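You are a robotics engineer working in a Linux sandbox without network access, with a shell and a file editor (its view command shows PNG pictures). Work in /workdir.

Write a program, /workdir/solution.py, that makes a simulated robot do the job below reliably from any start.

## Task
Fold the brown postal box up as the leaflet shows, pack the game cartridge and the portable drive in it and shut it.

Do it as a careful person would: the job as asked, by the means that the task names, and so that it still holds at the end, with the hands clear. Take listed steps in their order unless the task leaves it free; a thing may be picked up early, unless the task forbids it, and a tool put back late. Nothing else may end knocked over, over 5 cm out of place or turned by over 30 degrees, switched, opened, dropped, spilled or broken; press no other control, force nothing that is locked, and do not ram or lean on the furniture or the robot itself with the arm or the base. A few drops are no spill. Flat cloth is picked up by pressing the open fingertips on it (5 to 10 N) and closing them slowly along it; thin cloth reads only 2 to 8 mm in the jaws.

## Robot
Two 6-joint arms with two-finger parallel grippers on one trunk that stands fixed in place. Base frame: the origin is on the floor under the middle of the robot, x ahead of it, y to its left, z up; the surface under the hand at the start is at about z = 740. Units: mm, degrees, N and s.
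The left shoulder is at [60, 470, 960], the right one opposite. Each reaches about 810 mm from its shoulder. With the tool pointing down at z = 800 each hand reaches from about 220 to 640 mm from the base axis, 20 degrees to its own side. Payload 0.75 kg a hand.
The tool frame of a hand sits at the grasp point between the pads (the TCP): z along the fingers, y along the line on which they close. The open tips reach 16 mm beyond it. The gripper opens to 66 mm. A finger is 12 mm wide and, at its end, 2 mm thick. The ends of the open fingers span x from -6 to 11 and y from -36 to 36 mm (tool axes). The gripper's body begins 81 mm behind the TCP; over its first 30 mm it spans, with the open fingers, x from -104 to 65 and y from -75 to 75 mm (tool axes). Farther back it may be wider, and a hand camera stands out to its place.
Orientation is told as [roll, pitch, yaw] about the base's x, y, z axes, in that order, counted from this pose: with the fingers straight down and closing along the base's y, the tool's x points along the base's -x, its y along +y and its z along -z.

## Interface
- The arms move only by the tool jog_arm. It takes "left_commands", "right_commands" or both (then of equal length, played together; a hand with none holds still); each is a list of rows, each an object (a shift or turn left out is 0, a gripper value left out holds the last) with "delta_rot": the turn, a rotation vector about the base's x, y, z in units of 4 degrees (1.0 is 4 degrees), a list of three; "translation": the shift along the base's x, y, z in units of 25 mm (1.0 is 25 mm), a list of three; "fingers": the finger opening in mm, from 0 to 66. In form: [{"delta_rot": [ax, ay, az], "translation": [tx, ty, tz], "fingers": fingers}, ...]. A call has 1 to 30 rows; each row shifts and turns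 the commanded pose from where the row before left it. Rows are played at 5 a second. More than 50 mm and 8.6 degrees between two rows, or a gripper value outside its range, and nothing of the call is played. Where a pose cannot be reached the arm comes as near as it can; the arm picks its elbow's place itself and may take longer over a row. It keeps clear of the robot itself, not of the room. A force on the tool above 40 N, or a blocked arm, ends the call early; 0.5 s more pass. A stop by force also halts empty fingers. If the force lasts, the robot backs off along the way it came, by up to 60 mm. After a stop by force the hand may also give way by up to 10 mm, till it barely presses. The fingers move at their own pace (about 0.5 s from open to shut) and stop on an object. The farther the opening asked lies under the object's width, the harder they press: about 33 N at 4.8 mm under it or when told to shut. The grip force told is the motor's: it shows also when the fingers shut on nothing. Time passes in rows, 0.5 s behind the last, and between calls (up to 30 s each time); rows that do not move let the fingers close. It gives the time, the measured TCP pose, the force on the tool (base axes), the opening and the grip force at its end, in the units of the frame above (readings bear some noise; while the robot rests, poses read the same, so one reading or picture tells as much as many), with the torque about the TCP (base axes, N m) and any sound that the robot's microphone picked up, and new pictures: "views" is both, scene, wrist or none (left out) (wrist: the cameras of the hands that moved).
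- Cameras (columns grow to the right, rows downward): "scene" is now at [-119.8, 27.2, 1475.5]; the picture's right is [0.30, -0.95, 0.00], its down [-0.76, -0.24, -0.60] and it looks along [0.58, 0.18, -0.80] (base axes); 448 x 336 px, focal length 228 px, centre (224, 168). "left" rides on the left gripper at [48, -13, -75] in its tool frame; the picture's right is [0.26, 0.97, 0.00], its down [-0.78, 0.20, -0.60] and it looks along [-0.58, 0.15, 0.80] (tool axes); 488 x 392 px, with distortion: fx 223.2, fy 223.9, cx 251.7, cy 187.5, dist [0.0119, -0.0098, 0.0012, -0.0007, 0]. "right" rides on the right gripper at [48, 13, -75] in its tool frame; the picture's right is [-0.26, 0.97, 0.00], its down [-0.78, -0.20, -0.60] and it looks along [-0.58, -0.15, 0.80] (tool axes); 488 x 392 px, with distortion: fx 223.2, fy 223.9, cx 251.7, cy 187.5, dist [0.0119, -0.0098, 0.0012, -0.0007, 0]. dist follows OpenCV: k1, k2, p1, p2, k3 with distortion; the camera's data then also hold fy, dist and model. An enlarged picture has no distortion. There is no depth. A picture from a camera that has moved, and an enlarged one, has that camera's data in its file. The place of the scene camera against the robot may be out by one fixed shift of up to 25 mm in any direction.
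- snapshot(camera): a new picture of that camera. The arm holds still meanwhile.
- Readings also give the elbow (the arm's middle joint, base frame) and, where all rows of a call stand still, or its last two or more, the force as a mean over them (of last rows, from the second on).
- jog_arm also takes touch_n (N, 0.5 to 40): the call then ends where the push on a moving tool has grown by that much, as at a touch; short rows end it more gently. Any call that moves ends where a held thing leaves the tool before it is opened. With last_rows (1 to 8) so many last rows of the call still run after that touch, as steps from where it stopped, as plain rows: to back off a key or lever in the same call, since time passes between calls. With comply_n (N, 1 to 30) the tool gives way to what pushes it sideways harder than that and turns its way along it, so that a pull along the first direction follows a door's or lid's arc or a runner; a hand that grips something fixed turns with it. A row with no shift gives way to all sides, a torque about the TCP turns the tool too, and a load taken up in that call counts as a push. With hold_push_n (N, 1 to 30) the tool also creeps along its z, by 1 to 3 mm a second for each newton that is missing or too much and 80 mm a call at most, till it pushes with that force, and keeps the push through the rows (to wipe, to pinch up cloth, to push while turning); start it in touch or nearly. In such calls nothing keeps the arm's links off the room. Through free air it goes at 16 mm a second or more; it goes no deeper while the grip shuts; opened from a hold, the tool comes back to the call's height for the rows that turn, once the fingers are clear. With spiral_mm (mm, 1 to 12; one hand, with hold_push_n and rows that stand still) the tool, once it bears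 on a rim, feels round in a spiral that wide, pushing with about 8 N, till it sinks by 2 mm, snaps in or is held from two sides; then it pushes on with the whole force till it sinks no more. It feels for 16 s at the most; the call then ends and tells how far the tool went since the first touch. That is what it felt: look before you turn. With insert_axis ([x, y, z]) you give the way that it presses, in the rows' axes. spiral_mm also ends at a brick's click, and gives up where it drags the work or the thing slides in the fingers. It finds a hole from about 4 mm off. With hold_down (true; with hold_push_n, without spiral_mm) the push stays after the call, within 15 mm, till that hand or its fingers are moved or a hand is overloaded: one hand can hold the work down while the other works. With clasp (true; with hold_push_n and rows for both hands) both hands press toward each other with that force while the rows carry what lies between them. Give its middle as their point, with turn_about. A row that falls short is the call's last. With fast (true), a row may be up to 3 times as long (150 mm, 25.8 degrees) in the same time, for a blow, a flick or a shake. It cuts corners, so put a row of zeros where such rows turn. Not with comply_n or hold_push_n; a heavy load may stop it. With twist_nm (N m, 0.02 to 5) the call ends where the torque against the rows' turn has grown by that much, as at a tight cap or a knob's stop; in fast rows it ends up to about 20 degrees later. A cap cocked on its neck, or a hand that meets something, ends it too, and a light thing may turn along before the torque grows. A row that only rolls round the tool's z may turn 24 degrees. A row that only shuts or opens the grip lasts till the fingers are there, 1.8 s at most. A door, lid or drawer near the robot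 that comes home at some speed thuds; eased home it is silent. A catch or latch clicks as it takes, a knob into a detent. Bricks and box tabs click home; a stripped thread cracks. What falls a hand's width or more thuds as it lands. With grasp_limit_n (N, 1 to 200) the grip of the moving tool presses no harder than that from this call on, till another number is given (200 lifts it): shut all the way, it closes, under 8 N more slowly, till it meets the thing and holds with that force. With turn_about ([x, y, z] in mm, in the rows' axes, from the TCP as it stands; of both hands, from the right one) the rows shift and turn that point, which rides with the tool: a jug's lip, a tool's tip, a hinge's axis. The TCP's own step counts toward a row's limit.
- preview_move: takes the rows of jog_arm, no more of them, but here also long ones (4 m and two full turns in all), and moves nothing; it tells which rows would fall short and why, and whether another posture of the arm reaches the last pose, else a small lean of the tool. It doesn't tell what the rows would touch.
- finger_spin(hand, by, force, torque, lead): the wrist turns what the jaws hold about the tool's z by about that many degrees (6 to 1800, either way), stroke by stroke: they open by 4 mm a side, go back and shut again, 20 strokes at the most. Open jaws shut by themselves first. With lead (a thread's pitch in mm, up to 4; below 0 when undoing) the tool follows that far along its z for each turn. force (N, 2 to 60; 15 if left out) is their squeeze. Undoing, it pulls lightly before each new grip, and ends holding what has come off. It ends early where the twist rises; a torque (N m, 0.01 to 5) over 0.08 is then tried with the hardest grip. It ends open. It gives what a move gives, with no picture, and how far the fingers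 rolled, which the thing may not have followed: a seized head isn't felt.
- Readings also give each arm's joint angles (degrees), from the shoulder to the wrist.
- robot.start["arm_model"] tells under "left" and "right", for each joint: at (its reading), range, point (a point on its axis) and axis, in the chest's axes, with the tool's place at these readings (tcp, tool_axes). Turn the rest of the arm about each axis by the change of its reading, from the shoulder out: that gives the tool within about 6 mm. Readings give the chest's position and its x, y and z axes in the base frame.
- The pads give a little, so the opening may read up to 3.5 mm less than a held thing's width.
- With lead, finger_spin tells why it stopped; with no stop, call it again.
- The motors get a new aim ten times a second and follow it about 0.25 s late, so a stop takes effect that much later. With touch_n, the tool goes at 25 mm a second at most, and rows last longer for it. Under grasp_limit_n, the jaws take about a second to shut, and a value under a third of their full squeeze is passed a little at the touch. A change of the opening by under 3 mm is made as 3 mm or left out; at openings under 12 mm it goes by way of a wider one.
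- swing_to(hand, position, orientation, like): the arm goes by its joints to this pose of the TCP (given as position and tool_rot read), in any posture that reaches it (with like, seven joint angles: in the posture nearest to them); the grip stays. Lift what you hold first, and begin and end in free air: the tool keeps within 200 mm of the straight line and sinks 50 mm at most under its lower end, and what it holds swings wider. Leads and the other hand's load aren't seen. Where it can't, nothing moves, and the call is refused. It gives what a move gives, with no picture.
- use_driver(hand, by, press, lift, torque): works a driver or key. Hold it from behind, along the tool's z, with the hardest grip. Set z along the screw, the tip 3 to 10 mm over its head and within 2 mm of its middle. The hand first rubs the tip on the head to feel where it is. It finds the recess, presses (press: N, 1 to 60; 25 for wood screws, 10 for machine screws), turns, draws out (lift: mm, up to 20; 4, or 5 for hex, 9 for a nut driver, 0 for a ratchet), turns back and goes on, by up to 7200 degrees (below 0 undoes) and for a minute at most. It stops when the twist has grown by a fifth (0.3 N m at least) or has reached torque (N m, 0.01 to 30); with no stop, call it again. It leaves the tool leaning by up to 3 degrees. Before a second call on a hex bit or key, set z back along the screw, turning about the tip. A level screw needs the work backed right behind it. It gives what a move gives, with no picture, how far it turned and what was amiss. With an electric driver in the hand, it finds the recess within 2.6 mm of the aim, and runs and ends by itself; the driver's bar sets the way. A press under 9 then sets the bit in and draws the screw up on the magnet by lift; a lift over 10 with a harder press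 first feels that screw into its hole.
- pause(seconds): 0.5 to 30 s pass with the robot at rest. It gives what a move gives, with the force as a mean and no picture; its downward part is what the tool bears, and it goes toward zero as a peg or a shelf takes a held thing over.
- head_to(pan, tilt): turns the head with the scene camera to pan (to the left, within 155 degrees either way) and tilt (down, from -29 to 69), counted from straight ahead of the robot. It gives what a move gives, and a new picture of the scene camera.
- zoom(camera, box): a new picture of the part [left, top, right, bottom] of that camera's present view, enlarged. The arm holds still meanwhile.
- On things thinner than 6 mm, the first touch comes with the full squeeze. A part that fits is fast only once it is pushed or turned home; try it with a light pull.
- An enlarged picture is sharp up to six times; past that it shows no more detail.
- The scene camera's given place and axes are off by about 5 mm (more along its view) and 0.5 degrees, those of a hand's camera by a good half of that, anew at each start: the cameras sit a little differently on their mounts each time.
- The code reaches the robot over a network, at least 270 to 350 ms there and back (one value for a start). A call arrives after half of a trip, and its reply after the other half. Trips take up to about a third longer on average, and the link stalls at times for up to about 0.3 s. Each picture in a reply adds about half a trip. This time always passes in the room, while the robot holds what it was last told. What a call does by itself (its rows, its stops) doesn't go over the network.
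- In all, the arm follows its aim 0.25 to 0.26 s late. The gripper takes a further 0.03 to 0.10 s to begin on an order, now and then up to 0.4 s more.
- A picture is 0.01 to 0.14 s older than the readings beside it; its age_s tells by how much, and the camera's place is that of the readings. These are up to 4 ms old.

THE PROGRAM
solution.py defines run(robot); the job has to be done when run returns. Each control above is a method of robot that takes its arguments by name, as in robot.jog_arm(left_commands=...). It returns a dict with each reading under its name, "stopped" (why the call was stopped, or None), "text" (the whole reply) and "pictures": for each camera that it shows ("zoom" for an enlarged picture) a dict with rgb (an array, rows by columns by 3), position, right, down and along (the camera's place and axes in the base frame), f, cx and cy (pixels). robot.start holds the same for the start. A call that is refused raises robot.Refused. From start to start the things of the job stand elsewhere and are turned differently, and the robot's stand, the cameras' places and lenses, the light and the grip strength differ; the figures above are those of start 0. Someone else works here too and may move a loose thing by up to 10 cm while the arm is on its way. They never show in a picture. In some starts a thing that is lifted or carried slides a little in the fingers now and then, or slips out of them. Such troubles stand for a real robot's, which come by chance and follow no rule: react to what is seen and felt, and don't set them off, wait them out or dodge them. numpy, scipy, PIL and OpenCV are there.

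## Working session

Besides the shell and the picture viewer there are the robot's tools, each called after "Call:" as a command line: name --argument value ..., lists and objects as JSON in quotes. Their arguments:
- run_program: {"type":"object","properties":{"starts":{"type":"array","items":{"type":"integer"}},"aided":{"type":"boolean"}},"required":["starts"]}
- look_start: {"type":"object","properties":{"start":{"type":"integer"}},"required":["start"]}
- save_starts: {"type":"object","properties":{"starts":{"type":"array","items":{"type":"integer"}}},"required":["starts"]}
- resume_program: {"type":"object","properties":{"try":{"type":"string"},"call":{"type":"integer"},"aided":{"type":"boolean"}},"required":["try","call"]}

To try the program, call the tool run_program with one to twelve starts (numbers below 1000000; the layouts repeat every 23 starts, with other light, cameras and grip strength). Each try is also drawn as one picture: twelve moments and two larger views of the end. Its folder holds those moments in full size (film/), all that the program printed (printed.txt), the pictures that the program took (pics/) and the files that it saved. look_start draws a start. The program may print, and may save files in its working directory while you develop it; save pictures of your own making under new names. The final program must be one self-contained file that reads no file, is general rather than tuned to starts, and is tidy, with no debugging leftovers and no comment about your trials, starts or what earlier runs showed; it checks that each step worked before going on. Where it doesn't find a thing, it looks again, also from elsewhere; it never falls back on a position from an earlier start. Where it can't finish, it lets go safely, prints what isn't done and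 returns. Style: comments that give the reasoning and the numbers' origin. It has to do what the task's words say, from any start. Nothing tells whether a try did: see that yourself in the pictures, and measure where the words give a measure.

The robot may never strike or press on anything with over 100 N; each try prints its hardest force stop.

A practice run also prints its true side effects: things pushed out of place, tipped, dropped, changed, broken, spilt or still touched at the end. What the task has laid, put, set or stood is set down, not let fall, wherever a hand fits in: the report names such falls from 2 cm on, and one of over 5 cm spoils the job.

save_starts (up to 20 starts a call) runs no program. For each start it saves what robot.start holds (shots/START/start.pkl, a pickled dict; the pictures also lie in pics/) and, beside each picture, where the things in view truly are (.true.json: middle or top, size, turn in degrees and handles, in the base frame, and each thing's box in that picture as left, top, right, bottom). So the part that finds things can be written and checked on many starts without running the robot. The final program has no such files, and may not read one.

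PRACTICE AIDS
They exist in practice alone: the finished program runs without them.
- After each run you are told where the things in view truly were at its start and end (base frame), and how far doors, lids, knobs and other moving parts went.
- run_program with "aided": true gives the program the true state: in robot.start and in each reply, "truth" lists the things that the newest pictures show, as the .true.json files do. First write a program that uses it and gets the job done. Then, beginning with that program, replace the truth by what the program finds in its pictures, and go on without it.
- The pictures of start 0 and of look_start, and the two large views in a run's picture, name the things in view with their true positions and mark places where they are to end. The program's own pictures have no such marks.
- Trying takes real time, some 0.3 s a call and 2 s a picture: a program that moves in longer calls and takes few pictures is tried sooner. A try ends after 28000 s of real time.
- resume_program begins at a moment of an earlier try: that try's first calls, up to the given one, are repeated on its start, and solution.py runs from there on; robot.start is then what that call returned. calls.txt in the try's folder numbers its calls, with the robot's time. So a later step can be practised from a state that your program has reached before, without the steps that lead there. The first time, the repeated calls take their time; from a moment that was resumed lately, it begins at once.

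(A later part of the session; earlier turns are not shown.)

```bash
cd /workdir && cat src/c_arm.py src/d_poses.py
```

```text
# ------------------------------------------------------------------ the left arm
# Links and joint ranges as in robot.start['arm_model'], less its third joint, which never moves:
# each joint's axis, and the link that follows it.
SHOULDER = np.array([60, 470, 960.0])
LINKS = [(2, (0, 0, 0)), (1, (60, 0, 300)), (1, (200, 0, 0)), (0, (100, 0, 0)), (1, (104.7, 0, 0)), (0, (95, 0, 0))]
UPPER_ARM, FOREARM, HAND = np.hypot(60, 300), 300.0, 199.7
JOINT_SIGNS = np.array([-1, 1, 1, -1, 1, -1])
JOINT_MIN, JOINT_MAX = np.array([-175, -104, 2, -175, -105, -175]), np.array([175, 70, 178, 175, 126, 175])
FLANGE = np.array([[0, 0, 1], [0, 1, 0], [-1, 0, 0.0]])
DOWN = np.diag([-1.0, 1, -1])
# The joints' give, measured against their readings: how far each stops short of its aim (degrees),
# and its stiffness (N m a degree).
FRICTION = np.array([0.25, 0.55, 0.42, 0.1, 0.1, 0.15])
STIFFNESS = np.array([0.9, 4.6, 4.2, 0.18, 0.65, 0.18])
TIP = np.array([3.2, 0, 16])  # between the ends of the fingers, in the tool frame
TIP_HALF_WIDTH, TIP_THICKNESS = 4.75, 2.8
BODY = np.array([(x, y, z) for x in (-104, 65) for y in (-75, 75) for z in (-81, -111)], float)
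BODY_MAX_Y = 615  # keeps the gripper's body 3 cm from the wall on the left
FULL_GRIP = 200

# A place and axes for the tool, with the force that it is to exert there and the point where that acts.
Pose = collections.namedtuple('Pose', 'p R force at', defaults=(None, None))


def about_axis(axis, angle):
    R, i, j = np.eye(3), (axis + 1) % 3, (axis + 2) % 3
    R[i, i], R[i, j], R[j, i], R[j, j] = cosd(angle), -sind(angle), sind(angle), cosd(angle)
    return R


def forward(q):
    """The tool's pose at these joint angles, and each joint's axis and pivot."""
    p, R, axes, pivots = SHOULDER, np.eye(3), [], []
    for (axis, link), angle in zip(LINKS, q - [0, 0, 90, 0, 0, 0]):
        axes.append(R[:, axis])
        pivots.append(p)
        R = R @ about_axis(axis, angle)
        p = p + R @ link
    return Pose(p, R @ FLANGE), np.array(axes), np.array(pivots)


def jacobian(q):
    """The tool's shift and turn for a degree at each joint."""
    pose, axes, pivots = forward(q)
    return np.r_[np.radians(np.cross(axes, pose.p - pivots)).T, axes.T]


def inverse(p, R, near):
    """Joint angles for a pose, with the elbow up and the wrist in the posture nearer to `near`."""
    wrist = p - HAND * R[:, 2] - SHOULDER
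    reach = min(norm(wrist), UPPER_ARM + FOREARM - 0.01)
    lift = np.arctan2(wrist[2], norm(wrist[:2])) + np.arccos(
        (UPPER_ARM ** 2 + reach ** 2 - FOREARM ** 2) / (2 * UPPER_ARM * reach))
    bend = np.arccos((reach ** 2 - UPPER_ARM ** 2 - FOREARM ** 2) / (2 * UPPER_ARM * FOREARM))
    crank = np.arctan2(300, 60)
    waist, shoulder, elbow = np.degrees([np.arctan2(wrist[1], wrist[0]), crank - lift, bend + np.pi / 2 - crank])
    M = (about_axis(2, waist) @ about_axis(1, shoulder + elbow - 90)).T @ R @ FLANGE.T
    q = np.r_[waist, shoulder, elbow, np.degrees(
        [np.arctan2(M[1, 0], -M[2, 0]), np.arccos(M[0, 0].clip(-1, 1)), np.arctan2(M[0, 1], M[0, 2])])]
    return min(wrap(q), other_wrist(q), key=lambda option: abs(option - near) @ [1, 1, 1, 3, 1, 1])


def other_wrist(q):
    return wrap(q * [1, 1, 1, 1, -1, 1] + [0, 0, 0, 180, 0, 180])


def tool_axes(pointing, closing):
    z = unit(pointing)
    y = unit(closing - z * (z @ closing))
    return np.c_[np.cross(y, z), y, z]


def tips_at(point, R, aside=0):
    """The pose that has the fingers' ends at a point (with `aside`: that far along the tool's y)."""
    return Pose(point - R @ (TIP + [0, aside, 0]), R)


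def pushing(pose, force, at):
    return pose._replace(force=force, at=at)


def shifted(pose, by):
    return Pose(pose.p + by, pose.R)


def apart(a, b):
    """The distance and the turn between two poses."""
    return np.array([norm(b.p - a.p), norm(turn_between(a.R, b.R))])


class Arm:
    """Moves the left hand in true coordinates, making up for its joints' offsets, friction and give."""

    def __init__(self, robot):
        self.robot, self.clicks, self.mount = robot, 0, None
        # From readings to truth: joint offsets and a shift, and what the latest looks added to them.
        self.offset, self.shift, self.local = np.zeros(6), np.zeros(3), np.zeros(6)
        self.read(robot.start)
        self.bias = np.array([0, -0.8, -0.3, 0, 0, 0])  # the sag, which is learnt further on the way
        self.forget_motion()

    def forget_motion(self):
        self.command, self.goal, self.sense, self.pressing = self.told, self.q, np.zeros(6), False

    def read(self, reply):
        R = Rotation.from_euler('xyz', reply['left_tool_rot'], degrees=True).as_matrix() @ DOWN
        self.told = Pose(np.array(reply['left_position'], float), R)
        self.q = np.delete(reply['left_joint angles'], 2) * JOINT_SIGNS
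        q = inverse(self.told.p, R, self.q)
        if abs(q - self.q).max() < 0.6:  # both readings are rounded, so their mean is finer
            self.q = (self.q + q) / 2
        self.opening, self.squeeze = reply['left_gripper_width'], reply['left_gripper_force']

    def call(self, control, **arguments):
        try:
            reply = getattr(self.robot, control)(**arguments)
        except self.robot.Refused as refusal:
            raise Halted(str(refusal))
        self.clicks += str(reply.get('heard')).count('click')
        if 'left_position' in reply:
            self.read(reply)
        return reply

    def pause(self, seconds):
        self.call('pause', seconds=seconds)

    def pose_at(self, q):
        pose = forward(q + self.offset)[0]
        return Pose(pose.p + self.shift + self.local[:3], rotv(self.local[3:]) @ pose.R)

    @property
    def pose(self):
        return self.pose_at(self.q)

    def tip(self, side=0):
        pose = self.pose
        return pose.p + pose.R @ (TIP + [0, side * self.opening / 2, 0])

    def joints_for(self, pose, near):
        p, R = pose.p - self.shift - self.local[:3], rotv(-self.local[3:]) @ pose.R
        return inverse(p, R, near + self.offset) - self.offset

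    def plan(self, poses):
        """Joint angles along poses, with the wrist bent downward; None if one is out of reach."""
        way = [np.array([0, 20, 100, 0, 60, 0.0])]
        for pose in poses:
            q = self.joints_for(pose, way[-1])
            way.append(q if q[4] >= 0 else other_wrist(q))
            if norm(self.pose_at(way[-1]).p - pose.p) > 0.5:
                return None
        return np.array(way[1:])

    def ease(self, poses):
        """The least margin along poses to joint ends, a straight wrist or elbow, and the room."""
        way = self.plan(poses)
        if way is None or abs(np.diff(way[:, [3, 5]], axis=0)).max(initial=0) > 150:
            return -99
        x, y, z = np.concatenate([BODY @ pose.R.T + pose.p for pose in poses]).T
        room = min((z - TABLE).min(), np.maximum(x - STAND_X, z - STAND_TOP - 15).min(), (BODY_MAX_Y - y).min())
        return min((way - JOINT_MIN).min(), (JOINT_MAX - way).min(), way[:, 4].min() - 15, way[:, 2].min() - 20, room)

    def easiest(self, options, poses_of):
        """The option whose poses leave the arm the most room."""
        eases = [self.ease(poses_of(option)) for option in options]
        if max(eases) < 0:
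            raise Halted('out of reach')
        return options[np.argmax(eases)]

    def friction_force(self, a, b):
        """The force that the joints' friction adds to a push while the tool goes from a to b."""
        way = [self.joints_for(pose, self.q) for pose in (a, b)]
        J = jacobian(way[0]) * np.repeat([np.degrees(1e-3), 1], 3)[:, None]
        return -np.linalg.solve(J.T, FRICTION * STIFFNESS * np.sign(way[1] - way[0]))[:3]

    def spring(self, q, pose):
        """How far each joint has to be aimed beyond its angle for the tool to exert the pose's force."""
        J = jacobian(q + self.offset)
        moment = np.cross(pose.at - self.pose_at(q).p, pose.force)
        return (np.degrees(J[:3].T @ pose.force) + J[3:].T @ moment) / 1000 / STIFFNESS

    def rows(self, way):
        """Rows for (joints, spring, opening) steps, aiming past the sag and the friction."""
        rows, last = [], self.q
        for q, spring, opening in way:
            if rows or (spring is not None and self.pressing):
                turning = (q - (last if rows else self.goal)) / 0.1
            else:
                turning = np.sign(q - last) * np.maximum(abs(q - last) - 0.06, 0) / 0.08
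            self.sense, last = (self.sense + turning).clip(-1, 1), q
            self.pressing = spring is not None and abs(spring).max() > 0.3
            lead = FRICTION * self.sense * (0.7 if self.pressing else 1) + (0 if spring is None else spring)
            aim = forward(q + self.bias + lead)[0]
            share = 1 / max(1, *(apart(self.command, aim) / [49, 8.5]))  # the most that a row may hold
            shift, turn = share * (aim.p - self.command.p), share * turn_between(self.command.R, aim.R)
            self.command = Pose(self.command.p + shift, rotv(turn) @ self.command.R)
            rows.append({'translation': (shift / 25).tolist(), 'delta_rot': (turn / 4).tolist()})
            if opening is not None:
                rows[-1]['fingers'] = float(np.clip(opening, 0, 66))
        self.goal = last
        return rows

    def play(self, way, free=True, limit=None):
        """Play steps. Free moves teach the sag; `limit` sets the grip force from now on."""
        while way:
            extra = {} if limit is None else {'grasp_limit_n': limit}
            reply = self.call('jog_arm', left_commands=self.rows(way[:30]), **extra)
            trouble = reply['stopped'] or next((key for key in reply if 'out of reach' in key), None)
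            if trouble:
                self.forget_motion()
                row = re.search(r'row (\d+)', trouble)
                if 'left the tool' not in trouble or not row:
                    raise Halted(trouble)
                # Card that slides off a fingertip ends the call, too; the next check tells if it matters.
                way = way[max(int(row[1]) - 1, 1):]
            else:
                way = way[30:]
                if free:
                    self.bias = (self.bias + 0.5 * (self.goal - self.q).clip(-1, 1)).clip(-2.5, 2.5)

    def follow(self, poses, opening=None, free=False, limit=None):
        """Go through poses, one a row, with one finger opening for all or one for each."""
        way, q = [], self.q
        for pose, gap in zip(poses, [opening] * len(poses) if np.ndim(opening) == 0 else opening):
            q = self.joints_for(pose, q)
            way.append((q, None if pose.force is None else self.spring(q, pose), gap))
        self.play(way, free, limit)

    def line(self, end, step, opening=None, limit=None):
        start = self.pose
        count = int(max(apart(start, end) / [step, 6])) + 1
        poses = [Pose(start.p + t * (end.p - start.p), rotv(t * turn_between(start.R, end.R)) @ start.R)
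                 for t in np.arange(1, count + 1) / count]
        self.follow(poses, opening, True, limit)

    def swing(self, end, opening=None, limit=None):
        """Go to a pose by the joints, so that the wrist turns the way round that its range allows."""
        goal = self.plan([end])
        if goal is None:
            raise Halted('out of reach')
        for count in range(1, 120):
            way = np.linspace(self.q, goal[0], count + 1)
            poses = [forward(q)[0] for q in way]
            if all((apart(a, b) < [36, 7.2]).all() for a, b in zip(poses, poses[1:])):
                break
        self.play([(q, None, opening) for q in way[1:]], True, limit)

    def travel(self, end, opening, height=850):
        """Take the empty hand to a pose, over the box if it is far."""
        here = self.pose
        if (apart(here, end) > [70, 40]).any():
            if here.p[2] < height - 5:
                self.line(shifted(here, UP * (height - here.p[2])), 25)
            self.swing(shifted(end, UP * max(height - end.p[2], 0)), opening, FULL_GRIP)
            self.anchor_command()
        self.line(end, 18, opening, FULL_GRIP)

    def anchor_command(self):
        """Rows are relative, so the robot is told now and then where they are thought to have led."""
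        angles = Rotation.from_matrix(self.command.R @ DOWN).as_euler('xyz', degrees=True)
        with contextlib.suppress(Halted):
            self.call('swing_to', hand='left', position=self.command.p.tolist(), orientation=angles.tolist(),
                      like=np.insert(self.q * JOINT_SIGNS, 2, 0).tolist())

    def view(self):
        picture = self.call('snapshot', camera='left')['pictures']['left']
        self.mount = self.mount or find_mount(picture, self.opening)
        view, pose = View(picture), self.pose
        view.p, view.R, view.anchor = pose.p + pose.R @ self.mount[0], pose.R @ self.mount[1], pose.p
        view.hide_fingers(pose.p, pose.R, self.opening)
        view.hide_stand()
        return view

    def fit_offsets(self, sightings):
        """Joint offsets and shift from (joint readings, tool pose as seen, its doubt) sightings."""
        x, spread = np.r_[self.offset, self.shift], np.repeat([1, 2.5, 15], 3)
        for _ in range(3):
            H, pull = np.diag(spread ** -2.0), -x / spread ** 2
            for q, seen, doubt in sightings:
                pose = forward(q + x[:6])[0]
                J = np.c_[jacobian(q + x[:6]), np.eye(6)[:, :3]] / doubt[:, None]
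                H += J.T @ J
                pull += J.T @ (np.r_[seen.p - pose.p - x[6:], turn_between(pose.R, seen.R)] / doubt)
            x = x + np.linalg.solve(H, pull)
        self.offset, self.shift = x[:6], x[6:]


# ------------------------------------------------------------------ where the hand goes
FLOOR = 2.5  # the height of a fingertip that is pressed on the flat card
# crease: where along it the hand works, a point of the panel's free edge, the room inside the crease
FOLDS = {'side-': (0, (-134.6, 0), 30), 'side+': (0, (134.6, 0), 30), 'front': (0, (0, -WALL_Y), 0),
         'wing-': (185, (-121.7, 185), 26), 'wing+': (185, (121.7, 185), 26), 'flap': (0, (0, 269.4), 32)}


class Crease:
    """Hand poses across a crease that lies on the table: u runs outward over its panel and z up.
    The fingers close along u; `flip` says which is the inner one, `tilt` leans the hand along the crease."""

    def __init__(self, box, name, flip=1, tilt=0):
        self.name, self.flip, self.tilt = name, flip, tilt
        place, edge, self.room = FOLDS[name]
        k = INDEX[name]
        R, p = box.frame(NAMES[PARENT[k]])
        self.along = unit(R @ AXIS[k] * [1, 1, 0])
        self.out = np.cross(UP, self.along)
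        self.origin = np.r_[(R @ (PIVOT[k] + abs(AXIS[k]) * place) + p)[:2], TABLE]
        self.edge = self.local(box.at(name, (*edge, -HALF_T)))
        self.length = norm(self.local(box.at(name, (*edge, 0))) - [0, HALF_T])

    def of(self, box):
        return Crease(box, self.name, self.flip, self.tilt)

    def at(self, u, z):
        return self.origin + self.out * u + UP * z

    def local(self, point):
        return np.array([(point - self.origin) @ self.out, point[2] - TABLE])

    def pose(self, u, z, lean, opening, press=None, inward=0, share=0):
        """The inner fingertip at (u, z) and the outer one raised by `lean`. It presses down and
        inward; `share` is the outer finger's part in that."""
        closing = self.out * cosd(lean) + UP * sind(lean)
        R = tool_axes(rotv(closing * self.tilt) @ (self.out * sind(lean) - UP * cosd(lean)), closing * self.flip)
        foot = self.at(u - TIP_THICKNESS, z)
        corner = R[:, 0] * TIP_HALF_WIDTH * np.sign(R[2, 0]) * (self.tilt != 0)
        pose = tips_at(foot + corner, R, -self.flip * (opening / 2 + TIP_THICKNESS))
        if press is None:
            return pose
        return pushing(pose, -UP * press - self.out * inward, foot + closing * opening * share)


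def overlook(point, z):
    """A pose within easy reach from which the hand camera, which looks outward, sees round a point."""
    out = np.r_[point[:2] - SHOULDER[:2], 0]
    p = SHOULDER + unit(out) * np.clip(norm(out) - 70, 290, 520)
    return Pose(np.array([max(p[0], 310), min(p[1], 480), z]), tool_axes(-UP, np.cross(UP, out)))


def press_pose(point, heading, tilt=0):
    """Both fingertips side by side at a point, the hand leaning by `tilt` so as to point along `heading`."""
    ahead, aside = rotv(UP * heading).T[:2]
    R = tool_axes(ahead * sind(tilt) - UP * cosd(tilt), aside)
    return tips_at(point + R[:, 0] * TIP_HALF_WIDTH * np.sign(R[2, 0]) * (tilt != 0), R)


def side_pose(box, name, flip, z):
    """The fingers astride the middle of a raised side, which leans out a little."""
    crease = Crease(box, name)
    return tips_at(crease.at(3, z), tool_axes(-UP, crease.out * flip))


def ear_signs(name):
    return 1 if name.endswith('+') else -1, 1 if name.startswith('back') else -1


def ear_pose(box, name, angle, flip, depth=11, radius=34):
    """The fingers astride an ear at some angle, `depth` under its upper edge and `radius` from its crease."""
    box, (sx, sy) = box.folded({name: angle}), ear_signs(name)
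    R = box.frame(name)[0]
    point = box.at(name, (sx * (EAR_X - depth), sy * (EAR_Y + radius), 0))
    return tips_at(point, tool_axes(-sx * R[:, 0], flip * R[:, 2]))


def rim_pose(box, flip, short=2):
    """The fingers astride the inner wall from its free edge, ending `short` of the front wall's crease."""
    R = box.frame('top')[0]
    return tips_at(box.at('top', (0, -WALL_Y - short, 0)), tool_axes(R[:, 1], flip * R[:, 2]))


def front_pose(box, flip, z):
    """The fingers astride the finished double wall."""
    return tips_at(box.at('base', (0, -60.5, z)), tool_axes(-box.R[:, 2], flip * box.R[:, 1]))


def item_pose(place, turn, z):
    """The fingers across an item's short side."""
    return press_pose(np.r_[place[:2], z], place[2] + turn)


def lid_pose(box, flip, reach, lean=None, opening=None, press=0, by_flap=False):
    """A fingertip on the outside of the lid and one on the flap, each `reach` from their crease, and
    the opening. With another lean or opening only the one on the lid (or the flap) is in its place."""
    rear = box.at('lid', (0, LID_Y - reach, -HALF_T))
    front = box.at('flap', (0, LID_Y + reach, -HALF_T))
    chord, ahead = front - rear, -box.R[:, 1]
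    lean = np.degrees(np.arctan2(chord[2], chord @ ahead)) if lean is None else lean
    opening = norm(chord) if opening is None else opening
    R = tool_axes(ahead * sind(lean) - UP * cosd(lean), flip * (ahead * cosd(lean) + UP * sind(lean)))
    pose = tips_at(front, R, flip * opening / 2) if by_flap else tips_at(rear, R, -flip * opening / 2)
    return pushing(pose, -UP * press, rear + chord / 2), opening


def lid_at(box, total, flap):
    """The box with back wall and lid turned by `total` together (180 is shut). Near the end the
    back wall is held 2 degrees short of upright, which draws the flap clear of the front wall."""
    back = np.interp(total, [150, 158, 166, 176], [90, 88, 88, 90])
    return box.folded(back=back, lid=total - back, flap=flap)


def between(knots, count):
    """Rows of (back, lid, ...) spaced evenly in back + lid."""
    knots = np.array(knots, float)
    total = knots[:, 0] + knots[:, 1]
    return np.array([np.interp(np.linspace(total[0], total[-1], count), total, column) for column in knots.T]).T
```

```bash
cd /workdir && sed -n 1,390p src/e_job.py
```

```text
# ------------------------------------------------------------------ the job
PARK, RIGHT_PARK = Pose(np.array([380, 470, 1060.0]), DOWN), np.array([350, -300, 1050])
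MIDDLE = (0, 50, 0)  # of the blank, in the box's frame
# Places for the box at which the arm has room for each step, found by searching its joint ranges.
FOR_FIRST_SIDE, FOR_SECOND_SIDE, FOR_EARS = Box(362, 322, -76), Box(354, 370, -108), Box(420, 315, -29)
FOR_ROLL, OFF_THE_WALL, FOR_WINGS = Box(410, 338, 0), Box(400, 320, -40), Box(360, 340, -100)
FOR_FLAP, FOR_LID, FOR_ITEMS = Box(400, 265, -10), Box(410, 255, -6), np.array([390, 110])
EARS = ('front ear-', 'back ear-', 'back ear+', 'front ear+')
GOOD_FIT = 0.6  # true fits agree with over 0.6 of the outline, false ones with about half at most
CARRY_HEIGHT = TABLE + 70  # of the fingertips: 2 cm over the walls
LID_REACH = (30, 25.5)
SLIDE_POINTS, SLIDE_OPENING = [(x, y) for x in (-110, 110) for y in (-89, 88)], 44


class Job:
    def __init__(self, robot):
        self.arm, self.box, self.head = Arm(robot), None, None
        self.held, self.packed, self.confirmed = None, [], False

    # ---- looking
    def scene(self):
        """An enlarged view of the work area from the head, with the hand out of the way."""
        self.arm.travel(PARK, None)
        area = np.array([(x, y, TABLE) for x in (190, 700) for y in (-140, 660)])
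        corners = View(self.head).project(area).clip(0, np.shape(self.head['rgb'])[1::-1]).astype(int)
        reply = self.arm.call('zoom', camera='scene', box=np.r_[corners.min(0), corners.max(0)].tolist())
        view = View(reply['pictures']['zoom'])
        view.hide_stand()
        return view

    def glance(self, shift, turn, angles, about=None, count=120):
        """Fit the box to a new hand-camera picture, and keep the fit if the picture bears it out."""
        arm = self.arm
        arm.local *= 0.6  # what earlier looks found holds less and less as the posture changes
        view = arm.view()
        if self.held:
            view.hide(np.mgrid[-55:56:110, -29:30:58, 0:17:16].reshape(3, -1).T @ arm.pose.R.T + arm.pose.p, 3)
        box, change, _ = locate(view, self.box, shift, turn, angles, about, count)
        # Right after a search the box is known to be there, so a poor close view of it will do.
        good = agreement(view, box) > GOOD_FIT or self.confirmed and norm(box.p - self.box.p) < 5
        self.confirmed = False
        if good:
            self.box = box
            arm.local += change
        return good

    def look(self, expected, shift=2, turn=0.7, angles=(), about=None):
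        """Find the box, given what is expected and how far it may have slid, turned and folded."""
        self.box = expected
        if not self.glance(shift, turn, dict(angles), about):
            self.search(dict(angles))

    def search(self, angles):
        """Look for the box from higher up, then from the head, allowing for more and more."""
        for attempt in range(3):
            loose = {name: max(5 * (1 + attempt), angles.get(name, 0) * (1 + attempt)) for name in angles}
            if attempt:
                view, fits = self.scene(), []
                for turn in (0, 50, -50, 100, -100):
                    box = locate(view, self.box.turned(MIDDLE, UP * turn), 45, 18, loose, MIDDLE, 300)[0]
                    fits.append((Shadow(view).score(box, box.p, np.zeros((1, 3 + len(NAMES))))[0], box))
                self.box = max(fits, key=lambda fit: fit[0])[1].folded(dict(zip(NAMES, self.box.q)))
            self.arm.travel(overlook(self.box.at('base', MIDDLE), 930 + 20 * attempt), None, 900)
            if self.glance(35, 12, loose, MIDDLE, 400):
                self.confirmed = True
                return
        raise Failed('the box is not as expected')

    def approach(self, pose_of, opening, angles=(), height=850):
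        """Go to a pose that depends on the box, and make sure that the box is still there."""
        self.arm.travel(pose_of(self.box), opening, height)
        self.look(self.box, angles=angles)
        if (apart(self.arm.pose, pose_of(self.box)) > [22, 25]).any():
            raise Moved('the box is elsewhere')

    # ---- trying again
    def back_off(self):
        """Let go and lift the hand."""
        arm = self.arm
        for rise, opening in ((4, min(arm.opening + 20, 66)), (max(870 - arm.pose.p[2], 20), None)):
            with contextlib.suppress(Halted):
                arm.line(shifted(arm.pose, UP * rise), 12, opening, FULL_GRIP)
        arm.anchor_command()

    def achieve(self, what, done, action, tries, creases=(), must=True):
        """Repeat an action until the pictures show it done; `creases` are those that it moves."""
        attempt = moves = 0
        while not done():
            if attempt == tries or moves == 4:
                if must:
                    raise Failed('could not ' + what)
                return
            try:
                action(attempt)
            except Moved:
                moves += 1
                continue
            except Halted as trouble:
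                print(f'Could not {what}: {str(trouble)[:120]}')
                self.back_off()
                self.search({name: 20 for name in creases})
            attempt += 1

    def pinch(self, pose, thickness, limit=FULL_GRIP):
        self.arm.follow([pose] * 4, 0, True, limit)
        if not thickness / 4 < self.arm.opening < thickness + 4:
            raise Halted(f'the fingers closed to {self.arm.opening} mm')

    def flex(self, out, seconds, back):
        """Bend a crease, hold it while the card takes a set, and come back even after a stop."""
        try:
            self.arm.follow(out)
        except Halted as trouble:
            print('Bending ended early:', str(trouble)[:120])
            back = back[np.argmin([apart(self.arm.pose, pose).sum() for pose in back]):]
        self.arm.pause(seconds)
        self.arm.follow(back)

    def feel_height(self, point, expected):
        """Correct the hand's height by a fingertip that presses lightly on something known."""
        self.arm.local[2] -= 0.8 * np.clip(point[2] - expected, -4, 5)

    # ---- getting ready
    def get_ready(self):
        arm = self.arm
        way = RIGHT_PARK - arm.robot.start['right_position']
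        count = int(norm(way) / 35) + 1
        arm.call('jog_arm', right_commands=[{'translation': (way / count / 25).tolist()}] * count)
        for pan, tilt in ((22, 53), (10, 50), (35, 50), (22, 60)):
            self.head = arm.call('head_to', pan=pan, tilt=tilt)['pictures']['scene']
            view = self.scene()
            blank = find_blank(view)
            if blank and self.calibrate(locate(view, blank, 2, 1, {}, MIDDLE)[0]):
                return
        raise Failed('no flat box is to be seen')

    def calibrate(self, box):
        """The hand lies some degrees off its readings: find the joints' offsets from views of the blank."""
        arm, sightings = self.arm, []
        near = np.r_[0.7 * (box.p[:2] - [403, 299]), 0]
        for p, angles in (((400, 300, 900), (0, 0, 0)), ((360, 330, 860), (0, 0, -90)),
                          ((330, 300, 820), (0, 25, 80)), ((480, 300, 820), (20, -15, 80))):
            arm.swing(Pose(near + p, Rotation.from_euler('xyz', angles, degrees=True).as_matrix() @ DOWN), 66)
            view = arm.view()
            if not sightings:
                box = locate(copy.copy(view), box, 30, 5, {}, MIDDLE, 300)[0]
            spread = np.r_[np.zeros(3 + len(NAMES)), np.repeat((4, 2) if sightings else (12, 4), 3)]
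            doubt = refine(view, box, box.p, spread, 0 * spread, (30, 20, 14, 9, 6, 4, 3))[2]
            if agreement(view, box) < GOOD_FIT:
                return False
            seen = Pose(view.anchor, view.R @ arm.mount[1].T)
            sightings.append((arm.q, seen, np.hypot(doubt[-6:], np.repeat([0.4, 0.15], 3))))
            arm.fit_offsets(sightings)
        # A level shift and a turn at the waist cannot be told from an error in the box's place.
        turn = rotv(-UP * arm.offset[0])
        box.p, box.R = SHOULDER + turn @ (box.p - arm.shift * [1, 1, 0] - SHOULDER), turn @ box.R
        arm.offset[0], arm.shift[:2], self.box = 0, 0, box
        return True

    # ---- moving things on the table
    def slide(self, way, force):
        """Press the fingertips on something at the first pose and take it along to the last."""
        arm = self.arm
        foot = lambda pose: pose.p + pose.R @ TIP
        pressed = lambda pose, share, pull=0: pushing(pose, force * share * (pull - UP), foot(pose))
        arm.line(shifted(way[0], UP * 5), 8)
        arm.follow([pressed(way[0], share) for share in (0, 0.5, 1, 1)])
        self.feel_height(arm.tip(), foot(way[0])[2])
        pulls = [0.4 * (b.p - a.p) / max(norm(b.p - a.p), 4) for a, b in zip(way, way[1:])]  # card's friction
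        arm.follow([pressed(way[0], 1)] + [pressed(pose, 1, pull) for pose, pull in zip(way[1:], pulls)]
                   + [pressed(way[-1], 1)] + [shifted(way[-1], UP * z) for z in (2, 8, 20, 45, 70)])

    def slide_blank(self, goal):
        """Slide the flat blank by an ear: only that small panel then rubs on the table, so it turns, too."""
        def way(box, option):
            point, turn = option
            boxes = [box.toward(goal, share) for share in np.linspace(0, 1, 2 * box.steps_to(goal))]
            return [press_pose(b.at('base', point), b.yaw + turn) for b in boxes]

        option = self.arm.easiest([((x, y, 1), turn) for x, y in SLIDE_POINTS for turn in (0, 180)],
                                  lambda option: way(self.box, option)[::4])
        self.approach(lambda box: shifted(way(box, option)[0], UP * 50), SLIDE_OPENING)
        self.slide(way(self.box, option), 8)
        self.look(self.box.toward(goal, 1), 12, 12, about=option[0])

    def drag(self, goal):
        """Take the box to a place by a raised side."""
        def near():
            return norm(self.box.p - goal.p) < 22 and abs(wrap(self.box.yaw - goal.yaw)) < 9

        def worth(name, flip, share):
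            way = [side_pose(self.box.toward(goal, t), name, flip, 27) for t in np.linspace(0, share, 7)]
            return min(self.arm.ease(way), 10) + 5 * share

        def pull(_):
            name, flip, share = max(((name, flip, share) for name in ('side-', 'side+') if self.box[name] > 65
                                     for flip in (1, -1) for share in (1, 0.6, 0.3)), key=lambda o: worth(*o))
            self.approach(lambda box: side_pose(box, name, flip, 75), 36, {name: 2})
            box, end = self.box, self.box.toward(goal, share)
            for z in (52, 27):
                self.arm.line(side_pose(box, name, flip, z), 9)
            self.pinch(side_pose(box, name, flip, 27), 3, 25)
            way = [box.toward(goal, t) for t in np.linspace(0, share, box.steps_to(end))]
            self.arm.follow([side_pose(b, name, flip, 31) for b in way] + [side_pose(end, name, flip, z) for z in (29, 27)])
            self.arm.follow([side_pose(end, name, flip, z) for z in (27, 27, 27, 40, 58, 75)], 36, True, FULL_GRIP)
            self.look(end, 5, 1.5, {name: 2})

        self.achieve('move the box', near, pull, 4, must=False)

    # ---- panels that lie on the table: sides, wings and flap
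    def stance(self, name, u, last_lean, fussy):
        """The way to hold the hand across a crease, and its margin; `fussy` is the cost of tilting it."""
        def margin(crease):
            leans = zip(np.linspace(-3.5, last_lean, 4), (66, 60, 55, 45))
            return self.arm.ease([crease.pose(u, FLOOR, *lean) for lean in leans] + [crease.pose(u, 60, 0, 66)])

        options = [Crease(self.box, name, flip, tilt) for flip in (1, -1) for tilt in (0, -12, 12, -22, 22)]
        return max(((crease, margin(crease)) for crease in options),
                   key=lambda option: min(option[1], 12) - abs(option[0].tilt) * fussy - 50 * (option[1] < 0))

    def prise_score(self, name):
        """How well the arm is placed to prise a panel up: an upright hand that does not point outward."""
        crease, ease = self.stance(name, -6, 45, 0.6)
        facing = np.degrees(np.arccos(crease.out @ unit((crease.origin - SHOULDER) * [1, 1, 0])))
        return min(ease, 12) - 0.6 * abs(crease.tilt) - max(60 - facing, 0) - 0.1 * max(facing - 146, 0)

    def touch_down(self, crease, u, lean, opening, share):
        """Set the inner finger on the card inside a crease. Gives the u where it stands."""
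        arm = self.arm
        arm.line(crease.pose(u, 9, lean, opening), 6)
        arm.follow([crease.pose(u, z, lean, opening, press, 0, share)
                    for z, press in ((5, 0), (FLOOR, 0), (FLOOR, 3), (FLOOR, 6), (FLOOR, 6))])
        self.feel_height(arm.tip(crease.flip * (2 * share - 1)), TABLE + 2.8 - 2.6 * share)
        return crease.local(arm.tip(-crease.flip))[0]

    def let_go(self, crease, u, lean, height):
        """Open with the inner finger still down, so that the panel springs back gently, then rise."""
        gaps = np.linspace(self.arm.opening, 66, int((66 - self.arm.opening) / 7) + 3)[1:]
        rise = [crease.pose(u, 4 + height * t, lean * (1 - t * t), 66) for t in np.linspace(0.1, 1, 10)]
        self.arm.follow([crease.pose(u, FLOOR, lean, gap, 6) for gap in gaps] + rise, [*gaps] + [66] * 10,
                        limit=FULL_GRIP)

    def prise(self, name, attempt):
        """Start a fold: one finger holds the card down inside the crease, the other takes the panel's
        free edge by friction, and the hand rolls over the first. The squeeze is kept to about a
        third of the full one, since more makes the edge slip."""
        arm, u, last = self.arm, -6, 45
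        press, squeeze = ((19, 13), (18, 11), (20, 15), (17, 12))[attempt % 4]
        flat = self.box[name] < 4
        crease, ease = self.stance(name, u, last, 1 if flat else 0.25)
        if flat and crease.tilt:  # a tilted finger barely catches the edge: rather roll less far
            other, other_ease = self.stance(name, u, 30, 1)
            if abs(other.tilt) < abs(crease.tilt):
                crease, ease, last = other, other_ease, 30
        if ease < 0:
            raise Halted('out of reach')
        level = -np.degrees(3.4 / (crease.length - u))  # the outer finger stands on the table
        high, gap = 30 + crease.edge[1], crease.length - u + 6
        self.approach(lambda box: crease.of(box).pose(u, high, level, gap), gap)
        crease = crease.of(self.box)
        arm.line(crease.pose(u, 17, level, gap), 5)
        self.touch_down(crease, u, level, gap, 0.5)
        arm.follow([crease.pose(u, FLOOR, level, gap, force, 0, 0.5) for force in (press / 2, press - 2)])
        u = crease.local(arm.tip(-crease.flip))[0]
        arm.follow([crease.pose(u, FLOOR, level, crease.edge[0] - u, press - 2, 1, 0.5)] * 4, 0, limit=6.5)
        u, gap = min(crease.local(arm.tip(-crease.flip))[0], -3), arm.opening
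        leans = np.r_[level, level + (30 - level) * np.linspace(0, 1, 7) ** 1.3, np.arange(37.5, last + 1, 7.5)]
        shares = np.r_[0.5, 0.25, 0 * leans[2:]]
        press -= 0.15 * arm.friction_force(crease.pose(u, FLOOR, 14, gap), crease.pose(u, FLOOR, 15, gap))[2]
        arm.follow([crease.pose(u, FLOOR, lean, gap - max(lean, 0) / 10, press, 1.5, share)
                    for lean, share in zip(leans, shares)], 0, limit=squeeze)
        held = arm.squeeze > 3 and arm.opening > crease.length - 14
        if held:
            arm.pause(3)
        self.let_go(crease, u, last, high + 10)
        rest = max(0.64 * last - 8 if held else 2, self.box[name])  # as the card was seen to spring back
        self.look(self.box.folded({name: rest}), 12, 6, {name: 3})

    def fold_over(self, name):
        """Fold a started panel on: the outer finger gets under it, the hand rolls by 45 degrees and,
        once the panel is steep enough to slide on the finger, closing lays it over to about 150."""
        arm = self.arm
        stand = lambda crease: max(crease.edge[0] + 3 - 66, -crease.room)
        crease, ease = self.stance(name, stand(Crease(self.box, name)), 45, 0.25)
        if ease < 0:
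            raise Halted('out of reach')
        hover = lambda crease: crease.pose(stand(crease), crease.edge[1] + 12, 0, 66)
        if (apart(arm.pose, hover(crease)) > [45, 8]).any():
            self.approach(lambda box: hover(crease.of(box)), 66, {name: 2})
            crease = crease.of(self.box)
        arm.line(hover(crease), 8, 66)
        u = self.touch_down(crease, stand(crease), 0, 66, 0)
        # The panel's slant between the fingers, and the opening that keeps the outer one against it.
        leans = np.linspace(0, 45, 11)
        slants = np.degrees(np.arcsin(np.minimum((crease.edge[1] - 2 - u * sind(leans)) / crease.length, 1)))
        slants = np.minimum(slants, max(slants[0], 58))
        gaps = np.minimum(crease.length * cosd(slants) + HALF_T * sind(slants) - u * cosd(leans)
                          - 0.0875 * crease.edge[1] - 2 * leans / 45, 64)
        arm.follow([crease.pose(u, FLOOR, 0, gaps[0], 12)] * 3, gaps[0] - 5, limit=5)
        arm.follow([crease.pose(u, FLOOR, lean, gap, 12, 1) for lean, gap in zip(leans[1:], gaps[1:])], gaps[1:] - 3)
        laid = slants[-1] > 49 and name != 'flap'  # the flap stays half folded, for the lid's grip
        gaps = np.linspace(min(arm.opening, gaps[-1] + 2), 8, 8)
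        for part, squeeze in ((gaps[1:3], 7), (gaps[3:], 12)):
            if laid:
                arm.follow([crease.pose(u, FLOOR, 45, max(gap, 10), 12, 1) for gap in part], part, limit=squeeze)
                laid = arm.opening < part[-1] + 9
        arm.pause(8 if laid else 1)
        self.let_go(crease, u, 45, 55)
        # The ears of a side that is laid over meet the base and are bent outward.
        ears = [ear for ear in EARS if laid and PANELS[ear][0] == name]
        self.look(self.box.folded({name: 87 if laid else 47, **dict.fromkeys(ears, -12)}), 9, 2,
                  {name: 7, **dict.fromkeys(ears, 9)})

    def raise_panel(self, name, rest, place):
        def act(attempt):
            if attempt and self.prise_score(name) < -3 and self.box[name] < 15:
                place()
            if self.box[name] < 15:
                self.prise(name, attempt)
            else:
                self.fold_over(name)

        self.achieve('fold the ' + name[:4], lambda: self.box[name] > rest, act, 9, [name])

    def fold_sides(self):
        def best():
            return max(('side-', 'side+'), key=self.prise_score)

        def place():
            self.achieve('slide the blank', lambda: self.prise_score(best()) > 3,
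                         lambda _: self.slide_blank(FOR_FIRST_SIDE), 3, must=False)

        place()
        first = best()
        second = 'side+' if first == 'side-' else 'side-'
        self.raise_panel(first, 78, place)
        goal = FOR_SECOND_SIDE if second == 'side+' else FOR_FIRST_SIDE
        if self.prise_score(second) < 9:
            self.drag(goal)
        self.raise_panel(second, 78, lambda: self.drag(goal))

    def fold_wings_and_flap(self):
        self.drag(OFF_THE_WALL)
        self.drag(FOR_WINGS)
        for name in ('wing-', 'wing+'):
            self.raise_panel(name, 80, lambda: self.drag(FOR_WINGS))
        self.drag(FOR_FLAP)
        self.raise_panel('flap', 40, lambda: self.drag(FOR_FLAP))

    # ---- ears and front wall
    def fold_ear(self, name, attempt):
        """Turn an ear in by its upper edge. The hand pitches the box onto the table and presses it
        down meanwhile, or the light box would turn with the ear."""
        if attempt:
            self.drag(FOR_EARS)
        arm, (sx, sy) = self.arm, ear_signs(name)
        over = 160 if sy > 0 else 150
        flip = arm.easiest((1, -1), lambda flip: [ear_pose(self.box, name, angle, flip)
                                                  for angle in np.linspace(self.box[name], over, 6)])
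        self.approach(lambda box: ear_pose(box, name, box[name], flip, -40), 30, {name: 7})
        box, start = self.box, self.box[name]
        for depth in (-8, 11):
            arm.line(ear_pose(box, name, start, flip, depth), 8)
        self.pinch(ear_pose(box, name, start, flip), 3)
        pitched = box.turned((0, sy * EAR_Y, 0), [5 * sy, 0, 0], -1)

        def pressed(box, angle):
            pose = ear_pose(box, name, angle, flip)
            return pushing(pose, -UP * np.interp(angle, [105, 135], [0, 7]), pose.p)

        self.flex([pressed(pitched, angle) for angle in np.r_[start, np.linspace(start, over, 25)]], 7,
                  [pressed(pitched if angle > 110 else box, angle) for angle in np.linspace(over, 92, 10)[1:]])
        arm.follow([ear_pose(box, name, 92, flip, depth) for depth in (11, 11, 11, 0, -15, -30, -45)], 24, True, FULL_GRIP)
        self.look(box.folded({name: 85}), 3, 20, {name: 22, PANELS[name][0]: 3}, (sx * SIDE_X, sy * EAR_Y, 0))

    def fold_ears(self):
        self.drag(FOR_EARS)
        for name in EARS:
            self.achieve('fold an ear', lambda: self.box[name] > 72, lambda attempt: self.fold_ear(name, attempt),
                         4, [name])

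    def tip_forward(self, _):
        """Crease the front wall by holding a back ear and tipping the box onto that wall."""
        def pose(name, flip, angle, depth=35):
            box = self.box.folded({PANELS[name][0]: 90}).turned((0, -FRONT_Y, 0), [angle, 0, 0], min(angle / 10, 1))
            return ear_pose(box, name, 90, flip, depth, 28)

        self.drag(FOR_EARS)
        arm, over = self.arm, 88
        name, flip = arm.easiest([(name, flip) for name in ('back ear-', 'back ear+') for flip in (1, -1)],
```

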